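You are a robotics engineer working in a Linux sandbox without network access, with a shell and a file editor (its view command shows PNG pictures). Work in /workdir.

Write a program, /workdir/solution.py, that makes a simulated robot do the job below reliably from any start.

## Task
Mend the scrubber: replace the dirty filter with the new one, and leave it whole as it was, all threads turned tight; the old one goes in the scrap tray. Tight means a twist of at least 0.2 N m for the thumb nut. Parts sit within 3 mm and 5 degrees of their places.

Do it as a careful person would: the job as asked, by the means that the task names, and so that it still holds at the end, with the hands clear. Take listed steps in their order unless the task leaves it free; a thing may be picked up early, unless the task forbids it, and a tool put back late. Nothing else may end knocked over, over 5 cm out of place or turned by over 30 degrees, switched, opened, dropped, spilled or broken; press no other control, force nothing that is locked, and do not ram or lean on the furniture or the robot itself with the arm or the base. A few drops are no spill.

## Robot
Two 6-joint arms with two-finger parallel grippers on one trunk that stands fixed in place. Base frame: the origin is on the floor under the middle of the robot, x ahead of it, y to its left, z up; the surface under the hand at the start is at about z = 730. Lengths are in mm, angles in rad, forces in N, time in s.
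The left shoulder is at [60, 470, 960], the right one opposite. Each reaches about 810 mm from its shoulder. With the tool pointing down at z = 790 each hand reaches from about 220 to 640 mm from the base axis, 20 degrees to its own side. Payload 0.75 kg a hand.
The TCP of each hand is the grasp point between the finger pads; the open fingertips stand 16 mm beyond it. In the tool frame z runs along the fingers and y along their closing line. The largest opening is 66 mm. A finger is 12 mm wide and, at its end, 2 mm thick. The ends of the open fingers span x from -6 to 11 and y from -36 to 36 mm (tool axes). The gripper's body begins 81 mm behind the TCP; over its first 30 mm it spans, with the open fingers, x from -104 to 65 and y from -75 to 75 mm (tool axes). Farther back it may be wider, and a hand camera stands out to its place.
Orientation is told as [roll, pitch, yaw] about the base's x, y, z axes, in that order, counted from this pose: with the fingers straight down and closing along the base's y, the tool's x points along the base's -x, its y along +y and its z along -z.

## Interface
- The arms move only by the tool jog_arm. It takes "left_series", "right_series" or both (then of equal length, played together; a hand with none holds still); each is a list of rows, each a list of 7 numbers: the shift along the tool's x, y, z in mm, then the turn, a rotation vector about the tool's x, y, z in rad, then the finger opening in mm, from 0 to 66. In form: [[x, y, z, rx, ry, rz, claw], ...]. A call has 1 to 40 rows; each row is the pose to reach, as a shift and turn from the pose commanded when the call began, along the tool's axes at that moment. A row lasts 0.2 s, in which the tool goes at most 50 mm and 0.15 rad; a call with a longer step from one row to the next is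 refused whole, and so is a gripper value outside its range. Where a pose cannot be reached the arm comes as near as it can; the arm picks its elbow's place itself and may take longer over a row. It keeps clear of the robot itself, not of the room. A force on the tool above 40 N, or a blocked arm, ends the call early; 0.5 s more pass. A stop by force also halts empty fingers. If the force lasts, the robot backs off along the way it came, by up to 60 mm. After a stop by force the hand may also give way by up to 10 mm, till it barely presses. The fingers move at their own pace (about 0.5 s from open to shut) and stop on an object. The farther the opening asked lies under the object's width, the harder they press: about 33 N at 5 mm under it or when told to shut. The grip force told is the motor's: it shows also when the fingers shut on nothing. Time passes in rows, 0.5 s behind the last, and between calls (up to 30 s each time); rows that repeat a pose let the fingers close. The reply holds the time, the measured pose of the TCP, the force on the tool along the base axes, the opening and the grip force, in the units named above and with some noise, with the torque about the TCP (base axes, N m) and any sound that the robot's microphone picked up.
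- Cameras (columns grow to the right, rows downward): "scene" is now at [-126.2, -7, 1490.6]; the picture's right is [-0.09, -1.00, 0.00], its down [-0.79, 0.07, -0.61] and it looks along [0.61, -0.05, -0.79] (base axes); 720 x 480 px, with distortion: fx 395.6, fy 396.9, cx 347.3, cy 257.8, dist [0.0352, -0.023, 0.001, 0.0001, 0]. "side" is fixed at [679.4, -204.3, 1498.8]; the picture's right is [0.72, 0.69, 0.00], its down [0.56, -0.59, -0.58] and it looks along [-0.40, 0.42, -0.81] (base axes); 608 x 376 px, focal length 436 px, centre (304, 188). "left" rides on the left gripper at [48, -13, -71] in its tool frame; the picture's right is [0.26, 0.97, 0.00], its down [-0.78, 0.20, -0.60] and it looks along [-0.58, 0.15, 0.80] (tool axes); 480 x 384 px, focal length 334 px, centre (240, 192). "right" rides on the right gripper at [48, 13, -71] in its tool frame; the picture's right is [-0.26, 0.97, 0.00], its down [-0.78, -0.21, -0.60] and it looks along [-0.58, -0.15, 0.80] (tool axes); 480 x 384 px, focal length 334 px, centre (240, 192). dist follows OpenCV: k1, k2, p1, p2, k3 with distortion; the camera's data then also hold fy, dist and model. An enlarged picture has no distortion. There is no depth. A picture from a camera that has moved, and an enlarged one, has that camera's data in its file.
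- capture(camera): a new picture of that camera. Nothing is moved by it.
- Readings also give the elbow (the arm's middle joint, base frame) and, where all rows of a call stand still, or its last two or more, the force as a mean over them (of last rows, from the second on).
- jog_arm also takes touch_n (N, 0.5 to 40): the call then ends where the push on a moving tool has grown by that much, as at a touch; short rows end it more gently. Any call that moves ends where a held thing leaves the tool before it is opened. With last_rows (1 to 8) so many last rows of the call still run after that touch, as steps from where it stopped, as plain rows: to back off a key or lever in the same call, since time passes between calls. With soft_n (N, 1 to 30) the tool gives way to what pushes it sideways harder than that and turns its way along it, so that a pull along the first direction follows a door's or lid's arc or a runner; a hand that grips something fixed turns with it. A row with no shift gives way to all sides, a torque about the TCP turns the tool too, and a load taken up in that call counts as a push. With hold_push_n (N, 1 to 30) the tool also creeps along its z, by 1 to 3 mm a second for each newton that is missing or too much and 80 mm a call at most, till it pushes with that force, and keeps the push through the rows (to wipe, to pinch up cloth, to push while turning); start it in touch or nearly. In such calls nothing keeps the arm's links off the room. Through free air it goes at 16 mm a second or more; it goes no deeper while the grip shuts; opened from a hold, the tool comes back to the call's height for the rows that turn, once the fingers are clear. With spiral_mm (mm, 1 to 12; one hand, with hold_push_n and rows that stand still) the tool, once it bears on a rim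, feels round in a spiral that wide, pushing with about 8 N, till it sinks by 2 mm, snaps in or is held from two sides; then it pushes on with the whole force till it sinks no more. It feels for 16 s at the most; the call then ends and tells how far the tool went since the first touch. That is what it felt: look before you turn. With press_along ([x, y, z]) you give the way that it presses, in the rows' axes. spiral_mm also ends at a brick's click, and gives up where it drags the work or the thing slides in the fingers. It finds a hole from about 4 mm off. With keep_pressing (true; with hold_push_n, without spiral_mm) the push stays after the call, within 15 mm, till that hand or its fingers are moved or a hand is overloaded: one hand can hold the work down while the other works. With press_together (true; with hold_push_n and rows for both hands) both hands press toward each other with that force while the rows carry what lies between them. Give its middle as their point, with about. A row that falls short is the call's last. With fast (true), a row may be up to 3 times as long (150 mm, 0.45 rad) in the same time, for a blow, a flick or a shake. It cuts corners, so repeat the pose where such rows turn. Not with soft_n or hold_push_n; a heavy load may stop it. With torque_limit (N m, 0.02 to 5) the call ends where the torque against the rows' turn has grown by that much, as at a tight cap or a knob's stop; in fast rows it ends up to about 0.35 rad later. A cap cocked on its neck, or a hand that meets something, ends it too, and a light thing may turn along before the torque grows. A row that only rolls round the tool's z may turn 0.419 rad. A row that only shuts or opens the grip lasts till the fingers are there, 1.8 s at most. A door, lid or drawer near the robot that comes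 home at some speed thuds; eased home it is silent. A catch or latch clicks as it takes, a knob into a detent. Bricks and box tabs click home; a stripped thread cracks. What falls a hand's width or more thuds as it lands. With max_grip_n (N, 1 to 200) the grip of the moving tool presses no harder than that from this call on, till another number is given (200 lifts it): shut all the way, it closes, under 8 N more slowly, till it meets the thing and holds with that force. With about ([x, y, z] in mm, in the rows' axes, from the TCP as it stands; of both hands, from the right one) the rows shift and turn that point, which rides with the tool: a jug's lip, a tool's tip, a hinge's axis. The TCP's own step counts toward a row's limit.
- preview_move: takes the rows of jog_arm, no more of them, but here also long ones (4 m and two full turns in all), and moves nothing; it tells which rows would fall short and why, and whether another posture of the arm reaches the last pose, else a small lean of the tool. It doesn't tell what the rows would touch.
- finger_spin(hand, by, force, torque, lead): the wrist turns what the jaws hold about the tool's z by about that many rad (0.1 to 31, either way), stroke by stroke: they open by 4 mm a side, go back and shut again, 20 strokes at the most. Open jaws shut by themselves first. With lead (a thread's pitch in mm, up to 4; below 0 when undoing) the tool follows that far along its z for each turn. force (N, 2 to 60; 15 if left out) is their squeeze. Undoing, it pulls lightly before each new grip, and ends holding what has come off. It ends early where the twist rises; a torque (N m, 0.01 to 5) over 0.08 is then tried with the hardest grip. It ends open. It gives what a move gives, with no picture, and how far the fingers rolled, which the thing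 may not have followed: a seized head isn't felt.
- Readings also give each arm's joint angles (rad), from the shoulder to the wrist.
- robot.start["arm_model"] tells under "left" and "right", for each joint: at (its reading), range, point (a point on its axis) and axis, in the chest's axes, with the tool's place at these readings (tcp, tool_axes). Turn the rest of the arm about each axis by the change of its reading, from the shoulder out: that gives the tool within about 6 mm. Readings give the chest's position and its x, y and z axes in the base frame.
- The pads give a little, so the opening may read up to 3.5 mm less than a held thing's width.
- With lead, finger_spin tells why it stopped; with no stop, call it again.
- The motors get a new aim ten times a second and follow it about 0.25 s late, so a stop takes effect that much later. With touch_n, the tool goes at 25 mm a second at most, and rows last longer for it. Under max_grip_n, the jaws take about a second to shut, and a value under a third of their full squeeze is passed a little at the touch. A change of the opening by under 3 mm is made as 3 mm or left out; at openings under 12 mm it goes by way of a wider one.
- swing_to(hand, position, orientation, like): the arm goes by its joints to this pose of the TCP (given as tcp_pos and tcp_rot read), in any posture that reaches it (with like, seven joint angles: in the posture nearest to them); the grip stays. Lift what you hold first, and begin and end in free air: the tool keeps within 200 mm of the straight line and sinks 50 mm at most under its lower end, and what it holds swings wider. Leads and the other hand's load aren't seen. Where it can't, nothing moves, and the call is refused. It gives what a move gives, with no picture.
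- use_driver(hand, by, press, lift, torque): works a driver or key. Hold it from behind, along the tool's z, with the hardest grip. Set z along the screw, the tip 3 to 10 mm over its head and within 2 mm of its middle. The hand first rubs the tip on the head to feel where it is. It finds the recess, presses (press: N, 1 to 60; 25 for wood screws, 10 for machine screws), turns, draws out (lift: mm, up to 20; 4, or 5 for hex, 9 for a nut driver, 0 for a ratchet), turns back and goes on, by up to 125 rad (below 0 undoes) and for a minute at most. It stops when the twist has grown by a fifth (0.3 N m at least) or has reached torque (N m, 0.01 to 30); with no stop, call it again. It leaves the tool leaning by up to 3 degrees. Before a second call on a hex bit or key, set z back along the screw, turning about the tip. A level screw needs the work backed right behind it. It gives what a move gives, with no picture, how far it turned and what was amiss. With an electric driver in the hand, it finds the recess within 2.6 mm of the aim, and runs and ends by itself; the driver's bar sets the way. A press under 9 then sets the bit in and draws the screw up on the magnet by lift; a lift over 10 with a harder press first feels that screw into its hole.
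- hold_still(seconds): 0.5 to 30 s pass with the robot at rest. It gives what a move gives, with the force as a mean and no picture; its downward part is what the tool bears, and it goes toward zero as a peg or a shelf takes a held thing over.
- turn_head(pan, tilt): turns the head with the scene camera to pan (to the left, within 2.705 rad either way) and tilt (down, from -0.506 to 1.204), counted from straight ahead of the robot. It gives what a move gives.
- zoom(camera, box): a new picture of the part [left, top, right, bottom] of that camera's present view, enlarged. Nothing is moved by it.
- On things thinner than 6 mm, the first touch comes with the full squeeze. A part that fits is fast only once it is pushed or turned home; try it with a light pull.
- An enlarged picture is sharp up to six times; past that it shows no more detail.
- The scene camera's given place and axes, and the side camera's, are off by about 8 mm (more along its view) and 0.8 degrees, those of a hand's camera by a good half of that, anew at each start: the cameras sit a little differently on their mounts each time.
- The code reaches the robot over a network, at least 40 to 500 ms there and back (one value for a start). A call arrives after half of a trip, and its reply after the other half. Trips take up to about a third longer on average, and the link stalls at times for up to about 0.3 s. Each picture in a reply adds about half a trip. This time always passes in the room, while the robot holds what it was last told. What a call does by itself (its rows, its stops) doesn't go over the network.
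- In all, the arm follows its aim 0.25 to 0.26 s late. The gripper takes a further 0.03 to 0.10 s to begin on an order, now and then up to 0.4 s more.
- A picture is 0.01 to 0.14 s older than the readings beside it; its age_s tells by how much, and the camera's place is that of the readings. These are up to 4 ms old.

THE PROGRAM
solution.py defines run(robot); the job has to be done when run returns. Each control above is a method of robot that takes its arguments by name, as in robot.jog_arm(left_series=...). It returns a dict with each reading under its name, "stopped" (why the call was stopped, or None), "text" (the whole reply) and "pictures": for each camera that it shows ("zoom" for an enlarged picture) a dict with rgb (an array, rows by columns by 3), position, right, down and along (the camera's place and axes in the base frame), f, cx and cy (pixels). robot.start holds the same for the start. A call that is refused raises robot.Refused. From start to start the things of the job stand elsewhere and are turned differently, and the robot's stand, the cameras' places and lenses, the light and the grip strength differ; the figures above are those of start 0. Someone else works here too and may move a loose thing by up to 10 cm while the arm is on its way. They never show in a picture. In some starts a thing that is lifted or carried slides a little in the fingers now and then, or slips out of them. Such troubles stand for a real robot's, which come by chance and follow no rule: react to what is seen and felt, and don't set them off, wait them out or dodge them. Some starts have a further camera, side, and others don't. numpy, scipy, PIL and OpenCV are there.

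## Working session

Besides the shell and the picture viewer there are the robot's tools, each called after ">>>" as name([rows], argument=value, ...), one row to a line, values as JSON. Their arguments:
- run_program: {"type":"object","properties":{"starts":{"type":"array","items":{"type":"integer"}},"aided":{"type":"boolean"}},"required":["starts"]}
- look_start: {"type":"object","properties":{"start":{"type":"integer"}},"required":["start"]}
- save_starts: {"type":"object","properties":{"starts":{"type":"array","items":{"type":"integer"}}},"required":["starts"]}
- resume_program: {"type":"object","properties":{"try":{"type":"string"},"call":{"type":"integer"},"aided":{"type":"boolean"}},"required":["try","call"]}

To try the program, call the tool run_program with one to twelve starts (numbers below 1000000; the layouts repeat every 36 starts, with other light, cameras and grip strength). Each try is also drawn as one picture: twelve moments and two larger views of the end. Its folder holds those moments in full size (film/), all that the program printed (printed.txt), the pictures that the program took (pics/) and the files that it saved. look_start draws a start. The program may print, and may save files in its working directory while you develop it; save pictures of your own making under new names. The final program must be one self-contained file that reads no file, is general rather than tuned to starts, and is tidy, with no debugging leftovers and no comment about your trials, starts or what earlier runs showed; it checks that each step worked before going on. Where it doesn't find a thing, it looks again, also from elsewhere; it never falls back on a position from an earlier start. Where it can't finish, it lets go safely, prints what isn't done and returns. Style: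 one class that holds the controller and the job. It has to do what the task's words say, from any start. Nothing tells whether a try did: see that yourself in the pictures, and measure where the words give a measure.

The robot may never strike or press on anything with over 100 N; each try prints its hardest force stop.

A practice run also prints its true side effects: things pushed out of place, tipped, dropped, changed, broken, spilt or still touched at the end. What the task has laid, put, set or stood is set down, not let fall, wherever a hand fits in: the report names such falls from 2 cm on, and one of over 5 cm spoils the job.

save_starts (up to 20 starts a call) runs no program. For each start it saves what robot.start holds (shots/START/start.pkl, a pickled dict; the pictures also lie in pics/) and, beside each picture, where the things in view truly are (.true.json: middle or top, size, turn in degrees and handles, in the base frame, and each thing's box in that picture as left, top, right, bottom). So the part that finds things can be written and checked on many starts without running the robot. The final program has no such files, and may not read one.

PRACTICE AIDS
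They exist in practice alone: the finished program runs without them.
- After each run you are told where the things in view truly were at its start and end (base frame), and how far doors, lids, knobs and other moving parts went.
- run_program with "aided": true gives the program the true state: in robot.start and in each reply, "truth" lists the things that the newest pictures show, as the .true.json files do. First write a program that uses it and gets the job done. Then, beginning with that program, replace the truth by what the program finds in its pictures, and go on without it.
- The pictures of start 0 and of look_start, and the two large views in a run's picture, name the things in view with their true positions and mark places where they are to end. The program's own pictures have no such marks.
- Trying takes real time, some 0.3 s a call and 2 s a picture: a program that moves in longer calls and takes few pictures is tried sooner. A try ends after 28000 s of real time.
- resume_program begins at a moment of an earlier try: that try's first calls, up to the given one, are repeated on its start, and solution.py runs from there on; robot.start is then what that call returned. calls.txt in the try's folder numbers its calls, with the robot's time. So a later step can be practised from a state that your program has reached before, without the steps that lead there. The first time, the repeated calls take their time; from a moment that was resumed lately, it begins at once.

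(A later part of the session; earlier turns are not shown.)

```bash
cd /workdir/dev; cat ctl.py
```

```text
JOINTS = [0, 1, 3, 4, 5, 6]
PLAY = np.array([2.5, 20, 5, 2.5, 4, 3]) * 1e-3
DEAD = np.array([0.6, 1.5, 2.0, 1.5, 1.5, 2.5]) * 1e-3
SHOULDER = np.eye(6)[1]
BEND = 0.36
TIP, WIDE = 16.3, 66.0


def finger_corners(gap, side, back):
    """The four corners of a finger's cross section, so far behind its tip (tool frame)."""
    inner, outer = gap / 2 + 0.092 * back, gap / 2 + 2.2 + 0.42 * back
    return np.array([(x, side * y, TIP - back) for x in (-1.64 - 0.343 * back, 8.08 + 0.206 * back) for y in (inner, outer)])


def hand_points(gap):
    """Points on the fingers and on the underside of the gripper's body (tool frame)."""
    body = grid(84, 75, 12).reshape(-1, 3) + (-20, 0, -81)
    body[body[:, 0] < -50, 2] -= 14
    return np.vstack([body] + [finger_corners(gap, side, back) for side in (-1, 1) for back in range(0, 81, 8)])


def finger_edges(gap):
    """The fingers' outline as their camera sees it, with the background on the left of each tangent."""
    rows = []
    for side in (-1, 1):
        tip = finger_corners(gap, side, 0)
        for a, b, n in ((finger_corners(gap, side, 32)[0], tip[0], 20), (tip[0], tip[2], 10), (tip[3], finger_corners(gap, side, 16)[3], 16)):
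            rows += [[*(a + (b - a) * t), *(side * (b - a) / np.linalg.norm(b - a))] for t in np.linspace(0.12, 0.9, n)]
    return np.array(rows)


def camera_mount(picture, told, gap):
    """How a hand's camera truly sits on its mount, found from the outline of the black fingers."""
    edges = finger_edges(gap)
    grey = np.sqrt(picture['rgb'].astype(np.float32).max(2))
    dark = dict(picture, rgb=np.repeat(np.clip(grey, 0, 10.5)[..., None] * 24, 3, 2))
    rng, best, spread = np.random.default_rng(0), np.zeros((1, 3)), np.array([4.5, 3.5, 5.0])
    for blur in (10, 7, 5, 3.5, 2.5, 1.5):
        soft = cv2.GaussianBlur(dark['rgb'][..., 0], (0, 0), blur / 1.5)
        offsets = best[rng.integers(len(best), size=2500)] + rng.normal(size=(2500, 3)) * (spread if blur == 10 else blur / 5)
        points = (edges[:, :3] - told[:3, 3] - offsets[:, None]) @ told[:3, :3]
        uv = pixels(picture, points)
        along = pixels(picture, points + 0.1 * edges[:, 3:] @ told[:3, :3]) - uv
        normal = along[..., ::-1] * (1, -1) / np.linalg.norm(along, axis=2, keepdims=True) * blur
        a, b = (cv2.remap(soft, (uv + k * normal).astype(np.float32), None, cv2.INTER_LINEAR, borderMode=cv2.BORDER_REPLICATE) for k in (-1, 1))
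        best = offsets[np.argsort(-(b - a).mean(1))[:40]]
    guess = inv(frame(told[:3, :3], told[:3, 3] + best[0]))
    return inv(refine(dark, guess, edges, guess, np.repeat([5, 0.006], 3), (4, 3, 2, 2)).pose)


class Job:
    """Controls the robot and mends the scrubber.

    A step that goes wrong raises InterruptedError and is taken up again; RuntimeError gives the job up.
    """

    def __init__(self, robot):
        self.robot, self.reply = robot, robot.start
        self.things = catalogue()
        self.scrubber, self.tray, self.old, self.new, self.cartridge, self.fan, *self.nuts = self.things
        self.layers = [self.old, self.cartridge, self.fan]
        self.nuts[0].stud, self.nuts[1].stud = -STUD, STUD
        # The state: for each arm the errors of six joints and of its camera's mount, then the scrubber's x, y, z and yaw.
        arm_doubts = [0.02, 0.04, 0.06, 0.06, 0.06, 0.08, 0.4, 0.4, 0.4, 0.005, 0.005, 0.005]
        self.state = np.r_[np.zeros(26), TABLE + 9, 0]
        self.doubt = np.diag(np.r_[arm_doubts, arm_doubts, 12, 12, 3, 0.03] ** 2)
        self.arms = self.left, self.right = self.arm_from_model('left', 1, 0), self.arm_from_model('right', -1, 12)
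        self.scene, self.camera_shifts, self.stud_shift, self.seat_checked = None, {}, 0j, False

    # The arms

    def arm_from_model(self, hand, side, index):
        model, chest = self.reply['arm_model'][hand], np.array(self.reply['chest position'])
        axes, at = np.array(model['axis'])[JOINTS], np.array(model['at'])[JOINTS]
        points = np.array(model['point'])[JOINTS] + chest
        upper, fore = points[2] - points[1], points[4] - points[2]
        told = np.array([[0.256 * side, -0.776, -0.577], [0.967, 0.2055 * side, 0.153 * side], [0, -0.597, 0.803]])
        told = frame(Rotation.from_matrix(told).as_matrix(), (48, -12.8 * side, -71))
        return SimpleNamespace(
            hand=hand, side=side, index=index, at=at, q=at.copy(), aim=at.copy(), gap=WIDE, points=points,
            limits=np.array(model['range'])[JOINTS], axes=axes / np.linalg.norm(axes, axis=1)[:, None],
            home=frame(Rotation.from_matrix(np.array(model['tool_axes']).T).as_matrix(), model['tcp'] + chest),
            straight=at[2] - np.arccos(upper @ fore / np.linalg.norm(upper) / np.linalg.norm(fore)),
            load=None, held=None, opening=WIDE, sighted=at.copy(), told_mount=told,
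            mount=camera_mount(self.reply['pictures'][hand], told, self.reply[hand + '_finger_gap']))

    def call(self, name, **arguments):
        reply = getattr(self.robot, name)(**arguments)
        if 'left_tcp_pos' in reply:
            self.reply = reply
            for arm in self.arms:
                turned = Rotation.from_euler('xyz', self.read(arm, 'tcp_rot')).as_matrix()
                arm.q = self.joints_for(arm, frame(turned, self.read(arm, 'tcp_pos')) @ hanging(0),
                                        np.array(self.read(arm, 'joint angles'))[JOINTS], 0.001)
        return reply

    def read(self, arm, name):
        return self.reply[f'{arm.hand}_{name}']

    def joints_for(self, arm, read, angles, doubt):
        """Joint angles made finer by the tool's pose that was read with them."""
        pose, slope = self.forward(arm, angles)
        weight = np.repeat([1 / 0.2, 1 / 0.001], 3)
        slope = slope * weight[:, None]
        return angles + np.linalg.solve(slope.T @ slope + np.eye(6) / doubt ** 2, slope.T @ (misfit(read, pose) * weight))

    def forward(self, arm, q):
        """The tool's pose at these joint angles, and its slope with each of them."""
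        chain, lines = np.eye(4), []
        for point, axis, rotation in zip(arm.points, arm.axes, turn(arm.axes * (q - arm.at)[:, None])):
            lines.append((apply(chain, point), chain[:3, :3] @ axis))
            chain = chain @ frame(rotation, point - rotation @ point)
        pose = chain @ arm.home
        points, axes = np.array(lines).transpose(1, 0, 2)
        return pose, np.c_[np.cross(axes, pose[:3, 3] - points), axes].T

    def bias(self, arm):
        return self.state[arm.index:arm.index + 6]

    def tool(self, arm, q=None):
        """Where the tool truly is at these joint readings."""
        return self.forward(arm, (arm.q if q is None else q) + self.bias(arm))[0]

    def deviation(self, arm, goal, q):
        """The way from the fingertips at these joint readings to those of the goal, and their slope with each joint."""
        pose, slope = self.forward(arm, q + self.bias(arm))
        slope[:3] += np.cross(slope[3:].T, TIP * pose[:3, 2]).T
        return misfit(goal @ shift(z=TIP), pose @ shift(z=TIP)), slope

    def inverse(self, arm, goal, q):
        """Joint readings near q for the goal; the elbow stays bent, and where the arm is too short the tool leans outward."""
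        weight = np.repeat([1.0, 20.0], 3)
        low, high = arm.limits[:, 0] + 0.045, arm.limits[:, 1] - 0.045
        low[2], low[5], high[5] = arm.straight + BEND - self.bias(arm)[2] / 2, -9, 9
        q = np.clip(q, low, high)
        for _ in range(40):
            off, slope = self.deviation(arm, goal, q)
            step = lsq_linear(np.r_[slope * weight[:, None], 0.3 * np.eye(6)], np.r_[off * weight, np.zeros(6)],
                              (np.maximum(low - q, -0.3), np.minimum(high - q, 0.3)), 'bvls').x
            q = q + step
            if abs(step).max() < 2e-5:
                break
        return q

    def posture(self, arm, goal):
        """Joint readings for a goal anywhere over the table."""
        way = goal[:2, 3] - arm.points[0, :2]
        first = arm.home[:2, 3] - arm.points[0, :2]
        swing = np.arctan2(way[1], way[0]) - np.arctan2(first[1], first[0])
        q = arm.at + np.r_[swing * arm.axes[0, 2], 0, 0, 0, 0, (yaw_of(goal) - yaw_of(arm.home) - swing) * arm.axes[5, 2]]
        q[5] = wrapped(q[5])
        q = self.inverse(arm, goal, q)
        q[5] = np.clip(wrapped(q[5]), *(arm.limits[5] * 0.98))
        return q

    def play_rows(self, arm, aims, **options):
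        """Sends aims (poses from the present command), split where they are too far apart for a row."""
        poses = [np.eye(4)]
        for aim in aims:
            start, way = poses[-1], misfit(aim, poses[-1])
            longest = 0.14 if way[:5] @ way[:5] > 1e-12 else 0.41
            count = int(max(np.linalg.norm(way[:3]) / 45, np.linalg.norm(way[3:]) / longest)) + 1
            poses += [nudged(start, way * (i + 1) / count) for i in range(count)]
        for i in range(0, len(poses) - 1, 40):
            part = [inv(poses[i]) @ pose for pose in poses[i + 1:i + 41]]
            rows = np.round([[*p[:3, 3], *turn_of(p[:3, :3]), arm.gap] for p in part], 4).tolist()
            stopped = self.call('jog_arm', **{arm.hand + '_series': rows}, **options)['stopped']
            if stopped:
                arm.aim = arm.q + SHOULDER * PLAY / 2
            if arm.load and self.read(arm, 'finger_gap') < arm.load.width - 9:
                thing = self.release(arm)
                thing.lost = True
                raise InterruptedError(f'the {thing.name} slipped out of the hand')
            if stopped and not options:
                raise InterruptedError(f'the {arm.hand} hand was stopped')
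            if stopped:
                return False
        return True

    def drive(self, arm, path, pressing=False, **options):
        """Runs through joint readings; each joint is led by the play of its friction so that it keeps to them."""
        before, mark, lead, aims = arm.q, arm.q, arm.aim - arm.q, []
        origin = inv(self.forward(arm, arm.aim)[0])
        for q in path:
            moved = abs(q - mark) > DEAD
            lead, mark = np.where(moved, np.sign(q - mark) * PLAY, lead), np.where(moved, q, mark)
            aims.append(origin @ self.forward(arm, q + lead)[0])
        if not self.play_rows(arm, aims + aims[-1:], **options):
            return False
        arm.aim = path[-1] + lead
        if not pressing:
            slid = np.sign(lead) * (arm.q - before) > 0.003
            arm.aim = arm.q + np.clip(np.where(slid, lead, arm.aim - arm.q), -PLAY, PLAY)
        return True

    def move(self, arm, *goals, pace=22.0, **options):
        """Takes the tool along straight lines through the goals, at so many mm a row."""
        path = [arm.q]
        for goal in goals:
            first, last = path[-1], self.posture(arm, goal)
            start, end = self.tool(arm, first)[:3, 3], self.tool(arm, last)[:3, 3]
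            count = int(max(np.linalg.norm(end - start) / pace, abs(last - first).max() / 0.12)) + 1
            for t in np.arange(1, count + 1) / count:
                q = first + t * (last - first)
                path.append(self.inverse(arm, frame(self.tool(arm, q)[:3, :3], start + t * (end - start)), q))
            path.append(last)
        return self.drive(arm, path[1:-1], **options)

    def bear(self, arm, share):
        """Leads the shoulder downward by this share of its play (over 1, the hand presses), and eases the other joints."""
        aim = arm.q + np.where(SHOULDER, share * PLAY, np.clip(arm.aim - arm.q, -PLAY, PLAY))
        if abs(aim - arm.aim).max() > 0.004:
            self.play_rows(arm, [inv(self.forward(arm, arm.aim)[0]) @ self.forward(arm, aim)[0]])
            arm.aim = aim

    def downward(self, arm, q):
        """The turn of the shoulder that lowers the tool by a mm."""
        return SHOULDER / -self.forward(arm, q)[1][2, 1]

    def lift(self, arm, z, up=1):
        """Raises the tool to at least about this height by the shoulder alone, or lets it sink to there."""
        for _ in range(3 if up > 0 else 6):
            if up * (way := z - self.tool(arm)[2, 3]) > 2:
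                self.drive(arm, [arm.q - self.downward(arm, arm.q) * way * share for share in (0.5, 1)])

    def lower(self, arm, goal):
        """Goes down toward a goal that may lie a little beyond a touch: the soft arm then presses with a few newtons."""
        self.move(arm, goal, pace=3, pressing=True, touch_n=25)

    def dab(self, arm, goal, depth, yaw):
        """Presses down through the goal by the shoulder alone, which keeps best to its way."""
        q = self.posture(arm, goal)
        down = self.downward(arm, q)
        self.settle(arm, self.tool(arm, q - 8 * down), 2, 3, 0.03, 0.02)
        self.bear(arm, 0.3)
        above = max((q - arm.q)[1] / down[1], 0)
        self.settle(arm, self.tool(arm, q - above * down), 0.45, 6, yaw, 0.025)
        self.drive(arm, [arm.q + down * way for way in np.linspace(1, above + depth, 8)], pressing=True)

    def travel(self, arm, goal):
        """Goes to the goal over the top of all that stands on the way."""
        tool, (x, y, z) = self.tool(arm), self.state[24:27]
        way = misfit(goal, tool)
        if np.linalg.norm(way[:2]) < 40 and np.linalg.norm(way[3:5]) < 0.5 and abs(self.posture(arm, goal)[5] - arm.q[5]) < 0.3:
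            return self.move(arm, goal, pace=14)
        passes = np.linalg.norm(np.linspace(tool[:2, 3], goal[:2, 3]) - (x, y), axis=1).min() < 130
        hangs = [(apply(pose @ arm.held, skin(arm.load))[:, 2].min() - pose[2, 3]) for pose in (tool, goal) if arm.load]
        safe = z + (114 if passes or max(tool[2, 2], goal[2, 2]) > -0.87 else 56) - min([-24] + hangs)
        up, over = ([shift(z=safe - pose[2, 3]) @ pose] if pose[2, 3] < safe - 4 else [] for pose in (tool, goal))
        return self.move(arm, *up, *over, goal)

    def rest(self, arm):
        """Takes the hand aside, out of the way of the other hand and of the cameras."""
        goal = hanging(0, arm.points[0] + (240, -110 * arm.side, 0))
        goal[2, 3] = TABLE + 270
        if np.linalg.norm(goal[:3, 3] - self.tool(arm)[:3, 3]) > 50:
            self.travel(arm, goal)

    def shortfall(self, arm, goal):
        """By about how many mm the goal is out of the arm's reach."""
        off = misfit(goal, self.tool(arm, self.posture(arm, goal)))
        return max(np.linalg.norm(off[:3]) + 250 * np.linalg.norm(off[3:]) - 4, 0)

    def settle(self, arm, goal, across=0.8, height=1.5, yaw=0.008, lean=0.025):
        """Brings the tool to the goal, at the last without the elbow; tells whether it got there.

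        Every move scatters, and the more so the straighter the arm is.
        """
        q = self.posture(arm, goal)
        goal, bend, gain, pushed = self.tool(arm, q), q[2] - arm.straight, 0.85, 0.0
        across, height = max(across, 0.5 / bend), max(height, 1.25 / bend)
        for tries in range(12):
            if tries > 4:
                across, height = 1.1 * across, 1.1 * height
            off, slope = self.deviation(arm, goal, arm.q)
            before, lift = arm.q, abs(off[2]) > height
            if np.linalg.norm(off[:3]) > 18 or np.hypot(*off[3:5]) > lean or abs(off[5]) > 0.1:
                self.move(arm, goal, pace=8)
            elif np.hypot(*off[:2]) > across or lift or abs(off[5]) > yaw:
                weight = np.array([3, 3, 3 * lift, 60, 60, 200])
                slope = slope * weight[:, None] * [1, lift, 0, 1, 1, 1]
                step = gain * np.linalg.solve(slope.T @ slope + np.eye(6) * 400, slope.T @ (off * weight))
                self.drive(arm, [arm.q + step / 2, arm.q + step])
                gain = max(0.85 * gain, 0.5)
            else:
                return True
            pushed = pushed - off[2] if off[2] < -height and arm.q[1] < before[1] + 0.003 else 0
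            if pushed > 25:
                arm.aim = arm.aim + 0.7 * pushed * self.downward(arm, arm.q)
                self.bear(arm, 0)
                break
        return False

    def grip(self, arm, gap):
        arm.gap, self.seat_checked = gap, False
        self.play_rows(arm, [np.eye(4)])
        return self.read(arm, 'finger_gap')

    def release(self, arm):
        """Notes that the hand's load is loose from now on, where the hand had it."""
        thing, arm.load = arm.load, None
        thing.pose = self.tool(arm) @ arm.held
        return thing

    def roll(self, arm, to, **options):
        """Turns the last joint alone to this reading."""
        by = to - arm.q[5]
        count = int(abs(by) / 0.4) + 1
        self.play_rows(arm, [level(-by * (i + 1) / count) for i in range(count)], **options)
        arm.aim[5] = arm.q[5]
```

```bash
cd /workdir/dev; cat eye.py; cat devmain.py; cat x1.py
```

```text
    # The eyes

    def mount(self, arm, state=None):
        return nudged(arm.mount, (self.state if state is None else state)[arm.index + 6:arm.index + 12])

    def eye(self, arm, q, state):
        return self.forward(arm, q + state[arm.index:arm.index + 6])[0] @ self.mount(arm, state)

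    def masked(self, picture, *clouds):
        """A copy of the picture without the parts that these clouds of points (camera's frame) cover."""
        mask = np.zeros(picture['rgb'].shape[:2], np.uint8)
        for cloud in clouds:
            cv2.fillConvexPoly(mask, cv2.convexHull(pixels(picture, cloud).astype(np.int32)), 1)
        mask = cv2.dilate(mask, np.ones((7, 7), np.uint8)) > 0
        return {**picture, 'mask': mask | picture.get('mask', False), 'field': None}

    def snap(self, arm):
        """A picture of a hand's camera, with the joint readings at it and the fingers masked."""
        picture = dict(self.call('capture', camera=arm.hand)['pictures'][arm.hand])
        picture['q'] = self.joints_for(arm, camera_of(picture) @ inv(arm.told_mount), arm.q, 0.002)
        picture['eye'] = self.eye(arm, picture['q'], self.state)
        fingers = [np.vstack([finger_corners(self.read(arm, 'finger_gap'), side, back) for back in (0, 60)]) for side in (-1, 1)]
        return self.masked(picture, *(apply(inv(arm.mount), finger) for finger in fingers))

    def past_load(self, arm, picture):
        return self.masked(picture, apply(inv(self.mount(arm)) @ arm.held, skin(arm.load))) if arm.load else picture

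    def overview(self, camera, plane, half_sides):
        """An enlarged picture of a level area, from the scene camera or the side camera."""
        whole = self.scene if camera == 'scene' else self.robot.start['pictures'][camera]
        corners = np.array([(x * half_sides[0], y * half_sides[1], z) for x in (-1, 1) for y in (-1, 1) for z in (0, 60)])
        uv = np.clip(pixels(whole, apply(inv(camera_of(whole)) @ plane, corners)), 0, whole['rgb'].shape[1::-1])
        box = [int(edge) for edge in (*uv.min(0), *uv.max(0))]
        picture = dict(self.call('zoom', camera=camera, box=box)['pictures']['zoom'])
        picture['eye'] = shift(*self.camera_shifts.get(camera, ())) @ camera_of(picture)
        return picture

    def view(self, arm, pose, height, swing=0.0):
        """Brings a hand's camera to look at a place, from the side of the arm's shoulder but for the swing."""
        self.rest(self.right if arm is self.left else self.left)
        if not arm.load:
            arm.gap = WIDE
        way = pose[:2, 3] - arm.points[0, :2]
        yaw, back = np.arctan2(way[1], way[0]) + swing, max(30, np.linalg.norm(way) - 560)
        x, y = pose[:2, 3] - back * np.array([np.cos(yaw), np.sin(yaw)])
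        self.travel(arm, hanging(yaw, (max(x, TRUNK + 50), y, self.state[26] + height)))

    def shape_of(self, thing):
        if thing is not self.scrubber:
            return thing.shape
        solids, marks, z = list(thing.shape['solids']), thing.shape['marks'], self.stack_top([])
        for layer in self.layers:
            solids += [(*solid[:4], solid[4] + z, solid[5] + z) for solid in layer.shape['solids']]
            marks, z = [(*layer.window, layer.height + z)], z + layer.height
        for nut in self.nuts:
            if nut.stud:
                solids += [(nut.stud, *solid[1:4], solid[4] + z + nut.rise, solid[5] + z + nut.rise) for solid in nut.shape['solids']]
                marks = marks + [(nut.stud, *mark[1:4], mark[4] + z + nut.rise) for mark in nut.shape['marks']]
        solids += [(*disc(3, x), z, STUD_TOP - 1) for x in (-STUD, STUD) if x not in [nut.stud for nut in self.nuts]]
        return dict(solids=solids, marks=marks)

    def stack_top(self, layers):
        return self.scrubber.shape['solids'][-1][5] + sum(layer.height for layer in layers)

    def on_stack(self, x=0.0, z=0.0):
        return self.scrubber.pose @ shift(x, 0, self.stack_top(self.layers) + z)

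    def note_scrubber(self, state):
        self.state, self.scrubber.pose = state, level(state[27], state[24:27])

    def sight(self, arm, picture=None):
        """Finds the scrubber as it should be, and learns its place and the arm's errors; tells whether it was there."""
        picture = self.past_load(arm, picture or self.snap(arm))
        drift, stretched = np.zeros(len(self.state)), abs(arm.q - arm.sighted)[1:3].max()
        drift[arm.index:arm.index + 6], drift[24:] = 0.0006 + 0.01 * stretched * np.array([0, 1, 1, 0, 0.5, 0]), (0.5, 0.5, 0, 0.005)
        arm.sighted = arm.q
        self.doubt += np.diag(drift ** 2)

        def expected(state):
            return inv(self.eye(arm, picture['q'], state)) @ level(state[27], state[24:27])

        def slopes(state):
            pose = expected(state)
            return np.array([misfit(expected(state + 1e-4 * unit), pose) for unit in np.eye(len(state))]).T / 1e-4

        guess, slope = expected(self.state), slopes(self.state)
        axes = np.kron(np.eye(2), guess[:3, :3])
        spread = np.sqrt(np.diag(axes.T @ slope @ self.doubt @ slope.T @ axes)) + np.repeat([1.5, 0.008], 3)
        if spread[:2].max() > 15 and self.fan in self.layers:
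            guess[:3, 3] = coloured_spots(picture, guess, (130, 130), self.scrubber, 1)[0][1][:3, 3]
            spread = np.minimum(spread, (8, 8, 14, 1, 1, 1))
        fit = locate(picture, guess, self.shape_of(self.scrubber), spread, self.scrubber.share + 0.15)
        noise = 4 * inv(fit.firmness + np.eye(6) * 1e-3) + np.diag(np.repeat([0.3, 0.003], 3) ** 2)
        state = self.state
        for _ in range(3):
            slope = slopes(state)
            error, weight = misfit(fit.pose, expected(state)) + slope @ (state - self.state), inv(slope @ self.doubt @ slope.T + noise)
            gain = self.doubt @ slope.T @ weight
            state = self.state + gain @ error
        self.surprise = error @ weight @ error
        if fit.share < self.scrubber.share or self.surprise > 50:
            return False
        if fit.share < 0.6 and spread[3:].max() < 0.03 and not self.seat_checked:
            share, pose = self.stance(arm, picture)
            if share > fit.share + 0.08 and not self.seated(pose):
                return False
        self.doubt -= gain @ slope @ self.doubt
        self.note_scrubber(state)
        return True

    def stance(self, arm, picture):
        """How well the scrubber is seen and its pose, which may be off its seat."""
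        fit = locate(self.past_load(arm, picture), inv(picture['eye']) @ self.scrubber.pose, self.shape_of(self.scrubber),
                     (5, 5, 5, 0.06, 0.05, 0.08), 0.72)
        return fit.share, picture['eye'] @ fit.pose

    def seated(self, pose):
        return tilt_of(pose) < 0.04 and pose[2, 3] < self.state[26] + 4

    def sight_again(self):
        """Looks at the scrubber from other sides, ready to find it shifted or off its seat; tells whether it is as it should be."""
        arm = self.left
        for swing in (0, 1.2, -1.2) * 2:
            self.view(arm, self.scrubber.pose, 150, swing)
            picture = self.snap(arm)
            share, pose = self.stance(arm, picture)
            if share > 0.55 and not self.seated(pose):
                self.reseat(pose)
            elif self.sight(arm, picture):
                self.seat_checked = True
                return True
            else:
                self.doubt[24:, 24:] += np.diag([3, 3, 0, 0.03]) ** 2
        return False

    def look(self, arm, thing, *spreads):
        """Finds a loose thing near its noted pose with a hand's camera; tells whether it was there. A lost one may be overturned."""
        picture, fits = self.snap(arm), []
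        if thing is self.tray and self.old.pose is not None:
            picture = self.masked(picture, apply(inv(picture['eye']) @ self.old.pose, skin(self.old)))
        share, unsure = max(thing.share, 0.45 * thing.lost), bool(thing.lost and thing.telltale)
        for pose in (thing.pose, thing.pose @ lying(thing, 2))[:1 + unsure]:
            guess, rest = inv(picture['eye']) @ pose, lying(thing, quarters_of(pose))
            for spread in spreads:
                spread = (*spread[:5], 0.001 if thing.round else spread[5])
                fit = locate(picture, guess, thing.shape, spread, share + 0.1)
                if (fit.share > share and np.square(misfit(inv(guess) @ fit.pose, np.eye(4)) / spread)[:5].sum() < 22
                        and (thing is self.tray or quarters_of(pose) == 1 or has_colour(picture, fit.pose @ inv(rest), thing))):
                    merit = fit.share - 0.2 * spread[3] + unsure * telltale_merit(picture, fit.pose, thing)
                    fits.append((merit, picture['eye'] @ fit.pose @ inv(rest), rest))
        thing.lost = not fits
        if fits:
            _, place, rest = max(fits, key=lambda entry: entry[0])
            if tilt_of(place) < 0.04:
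                place = level(yaw_of(place), place[:3, 3])
            if thing.round and abs(place[2, 3] - self.state[26]) < 5 and not self.in_tray(place, 0):
                place = at_height(thing, place, picture['eye'], (place[2, 3] + 2 * self.state[26]) / 3)
            thing.pose = place @ rest
        return not thing.lost

    def check_hold(self, arm, picture=None, depth_doubt=3):
        """Measures how the hand holds its load; tells whether the load could be made out."""
        picture, thing = picture or self.snap(arm), arm.load
        for slack in (1, 3):
            spread = np.array((2, 1, depth_doubt, 0.02, 0.06, 0.001) if thing.round else (4, 1.2, depth_doubt, 0.03, 0.06, 0.03))
            fit = locate(picture, inv(self.mount(arm)) @ arm.held, thing.shape, spread * (slack, 1, slack, 1, slack, 1))
            if fit.share > thing.share:
                arm.held = self.mount(arm) @ fit.pose
                return True
        self.grip(arm, 0)
        return False

    def nut_rise(self, nut):
        """How far the nut on its stud is seen to stand over the fan, or None."""
        picture = self.snap(self.left)
        if not self.sight(self.left, picture):
            share, pose = self.stance(self.left, picture)
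            self.expect(share > 0.3 and self.seated(pose), 'the scrubber has shifted')
        seat = inv(picture['eye']) @ self.on_stack(nut.stud)
        fit = locate(picture, seat @ shift(z=nut.rise), nut.shape, (0.8, 0.8, 2.5, 0.01, 0.01, 0.001))
        return (inv(seat) @ fit.pose)[2, 3] if fit.share > nut.share else None

    def spots(self, picture, thing, plane, half_sides):
        """Poses on a level area where the picture seems to show the thing, the likeliest first."""
        eye, found = picture['eye'], []
        for other in self.things:
            if other not in (thing, self.tray) and other.pose is not None and not other.lost and thing is not self.scrubber:
                for *rim, low, top in self.shape_of(other)['solids']:
                    cloud = apply(other.pose, np.vstack([ring(*rim, z, 8.0)[:, :3] for z in (low, top)]))
                    if cloud[:, 2].max() > plane[2, 3] + 6:
                        picture = self.masked(picture, apply(inv(eye), cloud))
        for score, pose in coloured_spots(picture, inv(eye) @ plane, half_sides, thing):
            if score > 0.12:
                fit = locate(picture, pose, self.shape_of(thing), (4, 4, 1, 0.005, 0.005, 0.001 if thing.round else 0.08))
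                found.append(SimpleNamespace(pose=level(yaw_of(eye @ fit.pose), (eye @ fit.pose)[:3, 3]), merit=score * fit.share))
        for spot in found:
            if thing.pose is not None and np.cos(yaw_of(spot.pose) - yaw_of(thing.pose)) < 0:
                spot.pose = spot.pose @ level(np.pi)
        return sorted(found, key=lambda spot: -spot.merit)

    def find_scrubber(self):
        """Finds the scrubber on the table, and learns the errors of both arms by it."""
        area, doubt = (shift(430, 40, self.state[26]), (250, 400)), self.doubt.copy()
        for camera, pan in (('scene', 0.05), ('side', 0.05), ('scene', 0.45), ('scene', -0.35)):
            if camera not in self.robot.start['pictures']:
                continue
            self.call('turn_head', pan=pan, tilt=0.95)
            self.scene = self.call('capture', camera='scene')['pictures']['scene']
            for spot in self.spots(self.overview(camera, *area), self.scrubber, *area):
                if spot.merit < 0.13:
                    continue
                self.doubt = doubt.copy()
                self.note_scrubber(np.r_[np.zeros(24), spot.pose[:2, 3], area[0][2, 3], wrapped(yaw_of(spot.pose) + np.pi / 2, np.pi) - np.pi / 2])
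                if self.survey(self.left, (1.8, 190), (0.3, 150), (-1.3, 140)) >= 2:
                    if self.survey(self.right, (0.4, 200), (-0.3, 170)) < 2:
                        self.survey(self.right, (1.0, 170), (0, 220))
                    return
                self.rest(self.left)
        raise RuntimeError('the scrubber was not found')

    def tune_cameras(self):
        """Learns by the scrubber how far off the fixed cameras are."""
        for camera, picture in self.overviews():
            for spot in self.spots(picture, self.scrubber, *self.board())[:1]:
                if np.linalg.norm(off := (self.scrubber.pose - spot.pose)[:3, 3]) < 45:
                    self.camera_shifts[camera] = off

    def survey(self, arm, *views):
        """Sights the scrubber from several sides and heights; tells how often it was seen."""
        seen = 0
        for swing, height in views:
            self.view(arm, self.scrubber.pose, height, swing)
            seen += self.sight(arm)
        return seen

    def board(self):
        """The middle and the half sides of the part of the board that lies before the leaflet."""
        return self.scrubber.pose @ shift(y=-65), (240, 210)

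    def glance(self, *things):
        """Notes where the scene camera now sees these things; those that it does not see keep their places."""
        picture = self.overview('scene', *self.board())
        for thing in things:
            spots = self.spots(picture, thing, *self.board())
            if spots and spots[0].merit > 0.17:
                thing.pose, thing.lost = spots[0].pose, False

    def overviews(self):
        """The fixed cameras and their pictures of the board, with the hands out of the way."""
        for arm in self.arms:
            self.rest(arm)
        for camera in ('scene', 'side'):
            if camera in self.robot.start['pictures']:
                yield camera, self.overview(camera, *self.board())

    def outlooks(self, last):
        """Pictures of the board: from the fixed cameras, then from the hands round the last known place and all over."""
        yield from [picture for _, picture in self.overviews()]
        views = [(last, swing) for swing in (0, 1.5, -1.5) if last is not None]
        for x, y in ((-130, -170), (0, -170), (130, -170), (130, -70), (130, 40), (0, 60), (-130, 40), (-130, -70), (0, -70)):
            views += [(self.scrubber.pose @ shift(x, y), swing) for swing in (0, 1.5)]
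        for place, swing in views:
            self.view(self.nearest_arm(place), place, 220, swing)
            yield self.snap(self.nearest_arm(place))

    def nearest_arm(self, pose):
        left, right = (np.linalg.norm(pose[:2, 3] - arm.points[0, :2]) for arm in self.arms)
        return self.left if left < max(right, 620) else self.right

    def search_stack(self, thing):
        """Looks for a lost thing on the studs and on top of the stack; tells whether it was there."""
        arm, tips = self.left, STUD_TOP - self.stack_top(self.layers)
        self.view(arm, self.scrubber.pose, 160)
        if thing.round:
            poses = [self.on_stack(x, THREAD) for x in (-STUD, STUD) if x not in [nut.stud for nut in self.nuts]]
            poses += [spot.pose for spot in self.spots(self.snap(arm), thing, self.on_stack(), (50, 32))[:2]]
        else:
            poses = [self.on_stack(z=z) for z in (0, tips)]
        for pose in poses:
            thing.pose = pose
            if not self.confirm(arm, thing, 160):
                continue
            x, y, z = (inv(self.on_stack()) @ thing.pose)[:3, 3]
            if z < -6:
                thing.lost = True
                continue
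            if thing.round and np.hypot(abs(x) - STUD, y) < 7 and z < THREAD + 3 and tilt_of(thing.pose) < 0.15:
                thing.pose, thing.stud, thing.rise = None, int(np.sign(x)) * STUD, THREAD if z > THREAD - 1.5 else max(z - 1, 0)
            elif not thing.round and np.hypot(x, y) < 4 and z < 4:
                thing.pose = None
                self.layers.append(thing)
            return True
        return False

    def confirm(self, arm, thing, height):
        """Whether a lost thing is seen near its noted pose from two sides."""
        for swing, spread in ((0, FAR), (1.0, NEAR)):
            self.view(arm, thing.pose, height, swing)
            thing.lost = True
            if not self.look(arm, thing, spread, ASKEW):
                return False
        return True

    def search(self, thing):
        """Finds a thing that is not where it was noted."""
        last = thing.pose
        if last is not None and last[2, 3] > self.state[26] + 20 and np.linalg.norm(last[:2, 3] - self.state[24:26]) < 90:
            if self.search_stack(thing):
                return
        for picture in self.outlooks(last):
            for spot in self.spots(picture, thing, *self.board())[:2]:
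                thing.pose = spot.pose
                if self.confirm(self.nearest_arm(spot.pose), thing, 110):
                    return
        raise RuntimeError(f'the {thing.name} was not found')



import pickle, os, time, traceback
np.set_printoptions(precision=1, suppress=True, linewidth=200)
NAMES = {'air scrubber base': 'base', 'scrap tray': 'tray', 'scrubber fan': 'fan', 'carbon cartridge': 'cart', 'dirty filter': 'old', 'filter': 'new', 'thumb nut': 'nut'}
LOG, TRUTH, COUNT, LASTFIT, SHOWN, LINES = [], {}, [0], [None], {}, []
_locate, _print = locate, print
def print(*a): LINES.append('>>> ' + ' '.join(map(str, a))); _print('%d' % COUNT[0], *a)
def locate(picture, guess, shape, spread, *a):
    fit = _locate(picture, guess, shape, spread, *a)
    LASTFIT[0] = fit; fit.off = misfit(inv(guess) @ fit.pose, np.eye(4)) * [1, 1, 1, 57.3, 57.3, 57.3]; fit.id = len([1 for l in LOG if l[0] == 'fit'])
    LOG.append(('fit', dict(fit=vars(fit), guess=guess, shape=shape, spread=spread, call=COUNT[0], pic={k: (np.packbits(v) if k == 'mask' else v) for k, v in picture.items() if k not in ('soft', 'field', 'rgb')}), {}))
    return fit
def fs():
    f = LASTFIT[0]; return '#%d %.2f %s' % (f.id, f.share, f.off)
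def ps(p): return '%s y%.0f t%.1f' % (p[:3, 3], np.degrees(yaw_of(p)), np.degrees(tilt_of(p)))
D = [1, 1, 1, 57.3, 57.3, 57.3]
PATCH, FAIL = '', []
class Dev(Job):
    depth = 0
    def say(self, *a): LINES.append(' '.join(map(str, ('%d t%.0f' % (COUNT[0], self.reply['time']), *a))))
    def call(self, name, **arguments):
        reply = super().call(name, **arguments); COUNT[0] += 1
        LOG.append((name, arguments, {k: v for k, v in reply.items() if k != 'pictures'}))
        if reply.get('stopped'): self.say('STOP', reply['stopped'].replace('stopped in ', '').replace('the force on the tool changed by as much as was asked', 'touch').split('; the commanded')[0][:150])
        for w in ('thud', 'crack', 'click'):
            if w in reply.get('text', ''): self.say('SOUND', w)
        if reply.get('truth'): self.truths(reply['truth'])
        if self.reply['time'] > CAP: raise SystemError('cap')
        return reply
    def truths(self, truth):
        out = []
        for n, short in NAMES.items():
            now = [(*map(int, t['centre']), int(t['yaw']), int(t['tilt'])) for t in truth if t['name'] == n]
            new = [v for v in now if not any(abs(np.subtract(v, w)).max() <= 1 for w in SHOWN.get(n, []))]
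            if new: out.append('%s %s' % (short, ' '.join(','.join(map(str, v)) for v in new))); SHOWN[n] = now if len(now) > 1 or short != 'nut' else (SHOWN.get(n, []) + now)[-2:]
        if out: self.say('   TRUE', '; '.join(out))
    def sight(self, arm, *a, **k):
        r = super().sight(arm, *a, **k)
        self.say('sight', arm.hand, r, fs(), 's%.0f' % self.surprise, self.state[24:27], '%.1f' % np.degrees(self.state[27]), np.round(self.bias(arm) * 1e3).astype(int), (inv(self.on_stack()) @ self.load_pose(arm))[:3, 3] if arm.load else ''); return r
    def look(self, arm, thing, *a, **k):
        r = super().look(arm, thing, *a, **k); self.say('look', arm.hand, thing.name, r, fs(), ps(thing.pose)); return r
    def check_hold(self, arm, *a, **k):
        r = super().check_hold(arm, *a, **k); off = self.hold_for(arm.load) @ arm.held
        self.say('hold', arm.load.name, r, fs(), misfit(off, np.eye(4)) * D); return r
    def nut_rise(self, nut):
        r = super().nut_rise(nut); self.say('rise', r if r is None else round(r, 2), 'exp %.2f' % nut.rise, fs()); return r
    def spots(self, picture, thing, *a):
        r = super().spots(picture, thing, *a); self.say('spots', thing.name, '; '.join('%.2f %s' % (s.merit, ps(s.pose)) for s in r)); return r
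    def plan_grasp(self, thing):
        r = super().plan_grasp(thing); self.say('plan', thing.name, r[0].hand, r[1], r[2][:3, 3], ps(thing.pose)); return r
    def free_place(self, arm, *a):
        r = super().free_place(arm, *a); self.say('place', arm.load.name, ps(r)); return r
    def settle(self, arm, goal, *a, **k):
        n = COUNT[0]; self.depth += 1
        try: r = super().settle(arm, goal, *a, **k)
        finally: self.depth -= 1
        if COUNT[0] > n: self.say('settle', COUNT[0] - n, r, misfit(goal, self.tool(arm)) * D)
        return r
    def move(self, arm, *goals, **k):
        r = super().move(arm, *goals, **k)
        if not self.depth and k.get('pace', 22) < 7: self.say('move', 'press' * k.get('pressing', 0), self.tool(arm)[:3, 3], misfit(goals[-1], self.tool(arm)) * D, self.read(arm, 'wrist_force'))
        return r
    def lift(self, arm, z, up=1):
        n = COUNT[0]; super().lift(arm, z, up); self.say('lift', COUNT[0] - n, '%.1f' % (self.tool(arm)[2, 3] - z))
    def wrench(self, nut):
        r = super().wrench(nut); self.say('wrench %.3f' % r); return r
    def dab(self, arm, goal, *a):
        super().dab(arm, goal, *a); self.say('dab', misfit(goal, self.tool(arm)) * D, self.read(arm, 'wrist_force'), 'h %.1f' % self.height_on_studs(arm) if arm.load else '')
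    def play_rows(self, arm, aims, **k):
        r = super().play_rows(arm, aims, **k)
        if all(abs(a[:3, 3]).max() < 1e-9 for a in aims) and arm.gap < 20: self.say('roll', 'J7 %.3f' % arm.q[5], 'gap', self.read(arm, 'finger_gap'), self.read(arm, 'grasp_force'), 'F', self.read(arm, 'wrist_force'), 'M', self.read(arm, 'moment')[2], self.tool(arm)[:3, 3])
        return r
    def steps(self):
        out = []
        for i, (name, step) in list(enumerate(super().steps()))[FIRST:LAST + 1]:
            def wrapped_step(i=i, name=name, step=step):
                self.say('=====', i, name)
                pickle.dump((COUNT[0], {k: v for k, v in vars(self).items() if k != 'robot'}), open('ck_%d_%d.pkl' % (i, COUNT[0]), 'wb'))
                if FAIL: FAIL.pop(); raise InterruptedError('test')
                return step()
            out.append((name, wrapped_step))
        return out
def run(robot):
    if RESUME:
        j = Dev.__new__(Dev); COUNT[0], d = pickle.load(open(RESUME, 'rb')); vars(j).update(d); j.robot = robot
        if abs(robot.start['time'] - j.reply['time']) > 1.5:
            j.reply = robot.start
            for a in j.arms:
                a.q = np.array(j.read(a, 'joint angles'))[JOINTS]; a.aim = a.q.copy()
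        exec(PATCH)
    else:
        j = Dev(robot); j.truths(robot.start.get('truth', []))
    try: j.run()
    except Exception: print(traceback.format_exc())
    finally:
        print('t', j.reply['time'], 'cpu %.0f' % time.process_time())
        pickle.dump(LOG, open('log.pkl', 'wb')); open('trace.txt', 'w').write('\n'.join(LINES) + '\n')
RESUME, FIRST, LAST, CAP = None, 0, 99, 1100
import copy
def mirrored(t):
    h=t.height
    return dict(solids=[(*s[:4],h-s[5],h-s[4]) for s in t.shape['solids']],marks=[(*m[:4],h-m[4]) for m in t.shape['marks']])
def x_steps(self):
    left,right=self.nuts; key=int(sum(self.robot.start['left_tcp_pos'])*10)
    rng=np.random.default_rng(key); done=set()
    def once(name,f):
        def g():
            if name not in done: done.add(name); f()
        return g
    def unseat():
        arm,hold=self.left,hanging(0,(0,0,30+TIP)); pose=self.scrubber.pose
        self.open_for(arm,self.fan); self.travel(arm,pose@shift(z=100)@hold); self.settle(arm,pose@shift(z=70)@hold,1.5,4)
        self.move(arm,pose@shift(z=2)@hold,pace=5,touch_n=25); self.grip(arm,0); t=self.tool(arm)
        a=rng.uniform(0,6.3); off=level(rng.uniform(-.1,.1),(6*np.cos(a),6*np.sin(a),0))
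        goal=pose@off@inv(pose)@t
        self.move(arm,shift(z=14)@t,shift(z=14)@goal,shift(z=0)@goal,pace=4); self.bear(arm,0.5); self.grip(arm,arm.opening); self.move(arm,shift(z=100)@self.tool(arm),pace=6)
        self.say('UNSEATED')
    def again(): self.say('AGAIN',self.sight_again())
    def updown():
        self.reach_nut(right,-STROKE); self.loosen(right); self.turn_back(right,-STROKE)
        while right.rise<4.5: self.stroke(right,5); self.turn_back(right,-STROKE if right.rise<4.5 else STROKE)
    def overturn(t):
        def f():
            shape,tell=t.shape,t.telltale; t.shape=mirrored(t); t.pose=t.pose@lying(t,2); t.telltale=None
            try: self.set_aside(self.pick(t))
            finally: t.shape,t.telltale=shape,tell
            t.lost=True; self.say('OVERTURNED')
        return f
    def aside(t): return lambda: self.set_aside(self.take(t))
    S=[('find',self.prepare)]
    if key%3:
        S+=[('unseat',once('u1',unseat)),('again',again),('unseat',once('u2',unseat)),('again',again),('up',once('up',updown)),('down',lambda:self.fasten(right,STUD)),
            ('off',aside(right)),('overturn',once('o',overturn(right))),('back',aside(right))]
    else:
        S+=[('off',aside(left)),('off',aside(right)),('fan',aside(self.fan)),('overturn',once('o',overturn(self.fan))),('back',aside(self.fan))]
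    return S
Job.steps=x_steps
```

```bash
cd /workdir/dev; cat tr.sh; cat dbg.py; ls ../runs | grep 031; ./tr.sh 031_start4 440 490 220
```

```text
#!/bin/bash
# tr.sh run from to : trace lines between call numbers
awk -v a=$2 -v b=$3 '{ if ($1 ~ /^[0-9]+$/) c=$1; if (c>=a && c<=b) print }' /workdir/runs/$1*/trace.txt | sed 's/  */ /g; s/\[ /[/g; s/ \]/]/g' | cut -c1-${4:-170}
from lib import *
import pickle,glob
np.set_printoptions(precision=2,suppress=True,linewidth=200)
def draw(p,pose,edges,good=None,sc=1,im=None,gam=0.7):
    if im is None: im=cv2.resize(np.uint8(255*(p['rgb'][...,::-1]/255.)**gam),None,fx=sc,fy=sc,interpolation=cv2.INTER_CUBIC)
    for i,q in enumerate(pixels(p,apply(pose,edges[:,:3]))):
        if abs(q).max()<5000: cv2.circle(im,tuple(int(v) for v in np.round((q+.5)*sc-.5)),1,(0,255,0) if good is None or len(good)!=len(edges) or good[i]>.5 else (255,0,255),-1)
    return im
def rectify(p,pose,z=0,s=8,a=56,b=36,gam=0.7):
    X,Y=np.meshgrid(np.arange(-a,a,1/s),np.arange(b,-b,-1/s))
    u=pixels(p,apply(pose,np.stack([X,Y,z+0*X],-1))).astype(np.float32)
    return np.uint8(255*(cv2.remap(np.ascontiguousarray(p['rgb'][...,::-1]),u,None,cv2.INTER_CUBIC)/255.)**gam)
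def sheet(ims,cols=4,name='/tmp/a.png',size=None):
    size=size or ims[0].shape[1::-1]
    ims=[cv2.resize(i,size,interpolation=cv2.INTER_AREA) for i in ims]; ims+=[ims[0]*0]*(-len(ims)%cols)
    cv2.imwrite(name,np.vstack([np.hstack(ims[r:r+cols]) for r in range(0,len(ims),cols)]))
def log(run): return pickle.load(open(glob.glob('/workdir/runs/%s*/log.pkl'%run)[0],'rb'))
def fits(run): return [l[1] for l in log(run) if l[0]=='fit']
def show(run,ids,cols=3,sc=1.3,name='/tmp/a.png'):
    F=fits(run); ims=[]
    for i in ids:
        f=F[i]; im=draw(withrgb(run,f),f['fit']['pose'],f['fit']['edges'],f['fit']['good'],sc); cv2.putText(im,'#%d %.2f'%(i,f['fit']['share']),(5,20),0,.7,(0,255,255),2); ims.append(im)
    sheet(ims,cols,name)
import functools,os
@functools.lru_cache(None)
def picmap(run):
    d=glob.glob('/workdir/runs/%s*'%run)[0]
    files=sorted([g for g in glob.glob(d+'/pics/*.png') if not os.path.basename(g).startswith('000')],key=lambda g:int(os.path.basename(g).split('_')[0]))
    L=[l for l in log(run) if l[0]!='fit']
    first=min([l[1]['call'] for l in log(run) if l[0]=='fit' ][:1])
    calls=[i+1 for i,l in enumerate(L) if l[0] in('capture','zoom')]
    off=first-[c for c in calls][0] if first>20 else 0
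    return [c+off for c in calls],files[-len(calls):]
def withrgb(run,f):
    calls,files=picmap(run)
    g=[files[max(i for i,c in enumerate(calls) if c<=f['call'])]]
    p=dict(f['pic'],rgb=np.ascontiguousarray(cv2.imread(g[0])[...,::-1]))
    if 'mask' in p: p['mask']=np.unpackbits(p['mask'])[:p['rgb'].shape[0]*p['rgb'].shape[1]].reshape(p['rgb'].shape[:2])>0
    return p
def crop(run,ids,sc=4,half=75,cols=3,name='/tmp/a.png'):
    F=fits(run); ims=[]
    for i in ids:
        f=F[i]; p=withrgb(run,f); im=draw(p,f['fit']['pose'],f['fit']['edges'],f['fit']['good'],sc)
        c=(pixels(p,apply(f['fit']['pose'],[0,0,8]))*sc).astype(int); h=half*sc
        im=cv2.copyMakeBorder(im,h,h,h,h,0)[c[1]:c[1]+2*h,c[0]:c[0]+2*h].copy()
        cv2.putText(im,'#%d %.2f'%(i,f['fit']['share']),(5,20),0,.7,(0,255,255),2); ims.append(im)
    sheet(ims,cols,name)
if __name__=='__main__':
    import sys; ids=[int(a) for a in sys.argv[2:]]; show(sys.argv[1],ids,3 if len(ids)>4 else 2,1.2 if len(ids)>4 else 1.6)
031_start10
031_start12
031_start14
031_start16
031_start19
031_start3
031_start4
031_start5
031_start6
031_start7
031_start8
031_start9
440 t590 TRUE nut 330,101,752,135,90
442 t592 look left right nut True #89 0.52 [-0.3 -2.6 -0.6 0.2 -0.2 0.] [333.5 99.7 753.3] y45 t90.0
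442 t592 plan right nut left 0.68 [-6.9 0. 16.9] [333.5 99.7 753.3] y45 t90.0
444 t598 look left right nut True #90 0.41 [5.6 1.7 1.8 -0.3 0.5 0.] [334.2 102.2 750.7] y45 t90.0
445 t601 settle 1 True [0.8 -0.1 1.7 -0.2 -0.1 0.1]
446 t601 look left right nut True #91 0.51 [-3. 0.2 -4.3 1.1 -0.5 -0.] [330.9 99.3 752.7] y44 t90.0
447 t602 settle 1 True [0.2 -1.2 0.7 -0.1 0.1 -0.5]
448 t604 move [341.9 110.7 760.5] [1.2 0.3 0. 0.1 0.1 0.3] [-4.4, 2.8, 2.6]
449 t605 settle 1 True [-0.6 0.5 -0.5 0.3 0. 0.]
450 t606 roll J7 0.878 gap 24.4 33.0 F [-4.3, 1.4, 1.2] M 0.04 [344.2 110.4 760.2]
451 t608 TRUE nut 330,100,768,134,90
451 t608 move [343.3 111.4 776.1] [0.8 -1. -1. -0. -0.1 0.] [4.2, -3.6, -4.1]
452 t608 hold right nut True #92 0.59 [0.2 -1.4 -0.2 0.1 -2. 0.] [-8.6 -0.1 4.9 0.4 48.8 -0.1]
453 t608 spots scrap tray 
453 t608 spots new filter 0.77 [340.9 -77.3 738.8] y22 t0.0; 0.07 [602.5 188.9 741.] y97 t0.0; 0.06 [265.3 294.8 740.] y0 t0.0; 0.04 [532.8 -213.8 739.9] y0 t0.0
453 t608 place right nut [346.2 69.9 739.7] y-0 t0.0
454 t615 TRUE nut 340,71,777,61,178
455 t615 hold right nut True #97 0.59 [-0.1 -0. -0.1 0.4 2.2 0.] [-8.8 -0.1 4.9 0.8 51. -0.2]
456 t617 TRUE nut 342,67,774,61,179
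456 t617 settle 1 True [-2. 1.1 0.4 0.2 0.2 0.1]
457 t620 TRUE nut 342,68,746,60,179
457 t620 move press [340.3 69.3 758.6] [-1.7 1. -7.5 0. 0.3 0.4] [-5.2, 9.0, 14.0]
461 t623 look left right nut True #98 0.50 [-1.8 -0.3 1.4 -0.4 0.3 -0.] [350.1 68.7 740.7] y-1 t0.0
461 t623 OVERTURNED
461 t623 ===== 9 back
464 t628 spots right nut 0.51 [345.9 69.5 739.7] y-90 t0.0
466 t633 look left right nut True #103 0.77 [0.8 3.1 0.4 -0.6 0.7 -0.] [349. 70.5 752.6] y-90 t180.0
468 t637 look left right nut True #107 0.72 [-0.5 0.6 -5.2 -0.2 -0.1 0.] [349.1 70.9 752.4] y-90 t180.0
468 t637 plan right nut left 0.68 [-11. 0. -1.3] [349.1 70.9 752.4] y-135 t180.0
470 t645 look left right nut False #108 0.68 [-0.4 0.4 -0. -0. -0.6 -0.] [349.1 70.9 752.4] y-135 t180.0
>>> Trying again: the right nut is no longer where it was.
472 t649 move [333.6 57.3 857.] [1.2 -1.7 3.4 -0.4 0.1 -0.1] [0.6, 0.1, -1.8]
474 t654 sight left True #110 0.77 [0.2 0.4 0.4 0.1 0. 0.7] s3 [436. 39.4 739.8] -89.8 [23 7 -6 -80 -25 15] 
474 t654 ===== 9 back
477 t658 spots right nut 0.49 [345.8 69.2 739.8] y-90 t0.0
479 t663 look left right nut True #115 0.78 [1.1 3.1 2.1 0.7 -0.7 0.] [348.3 70.7 752.1] y-90 t180.0
481 t668 look left right nut True #119 0.72 [-0.4 0.3 -4.9 -0.6 -0.2 0.] [348.3 71. 752.2] y-90 t180.0
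481 t668 plan right nut left 0.68 [-11. 0. -1.3] [348.3 71. 752.2] y-135 t180.0
483 t675 look left right nut True #120 0.69 [0.3 0.7 -0.1 0.2 -0.8 -0.] [348.8 70.6 752.6] y-135 t180.0
484 t677 settle 1 True [0.9 -1.7 1.3 0. 0.1 -0.3]
485 t677 look left right nut True #121 0.58 [-0.2 0.1 0.4 0. 0. 0.] [348.7 70.3 752.6] y-135 t180.0
486 t679 settle 1 True [0.1 -0.9 0.7 0.3 0.1 0.2]
487 t681 move [341.1 62.5 756.8] [-0.2 0.1 -1.9 0.2 -0.2 0.3] [-2.0, 6.8, 2.0]
```

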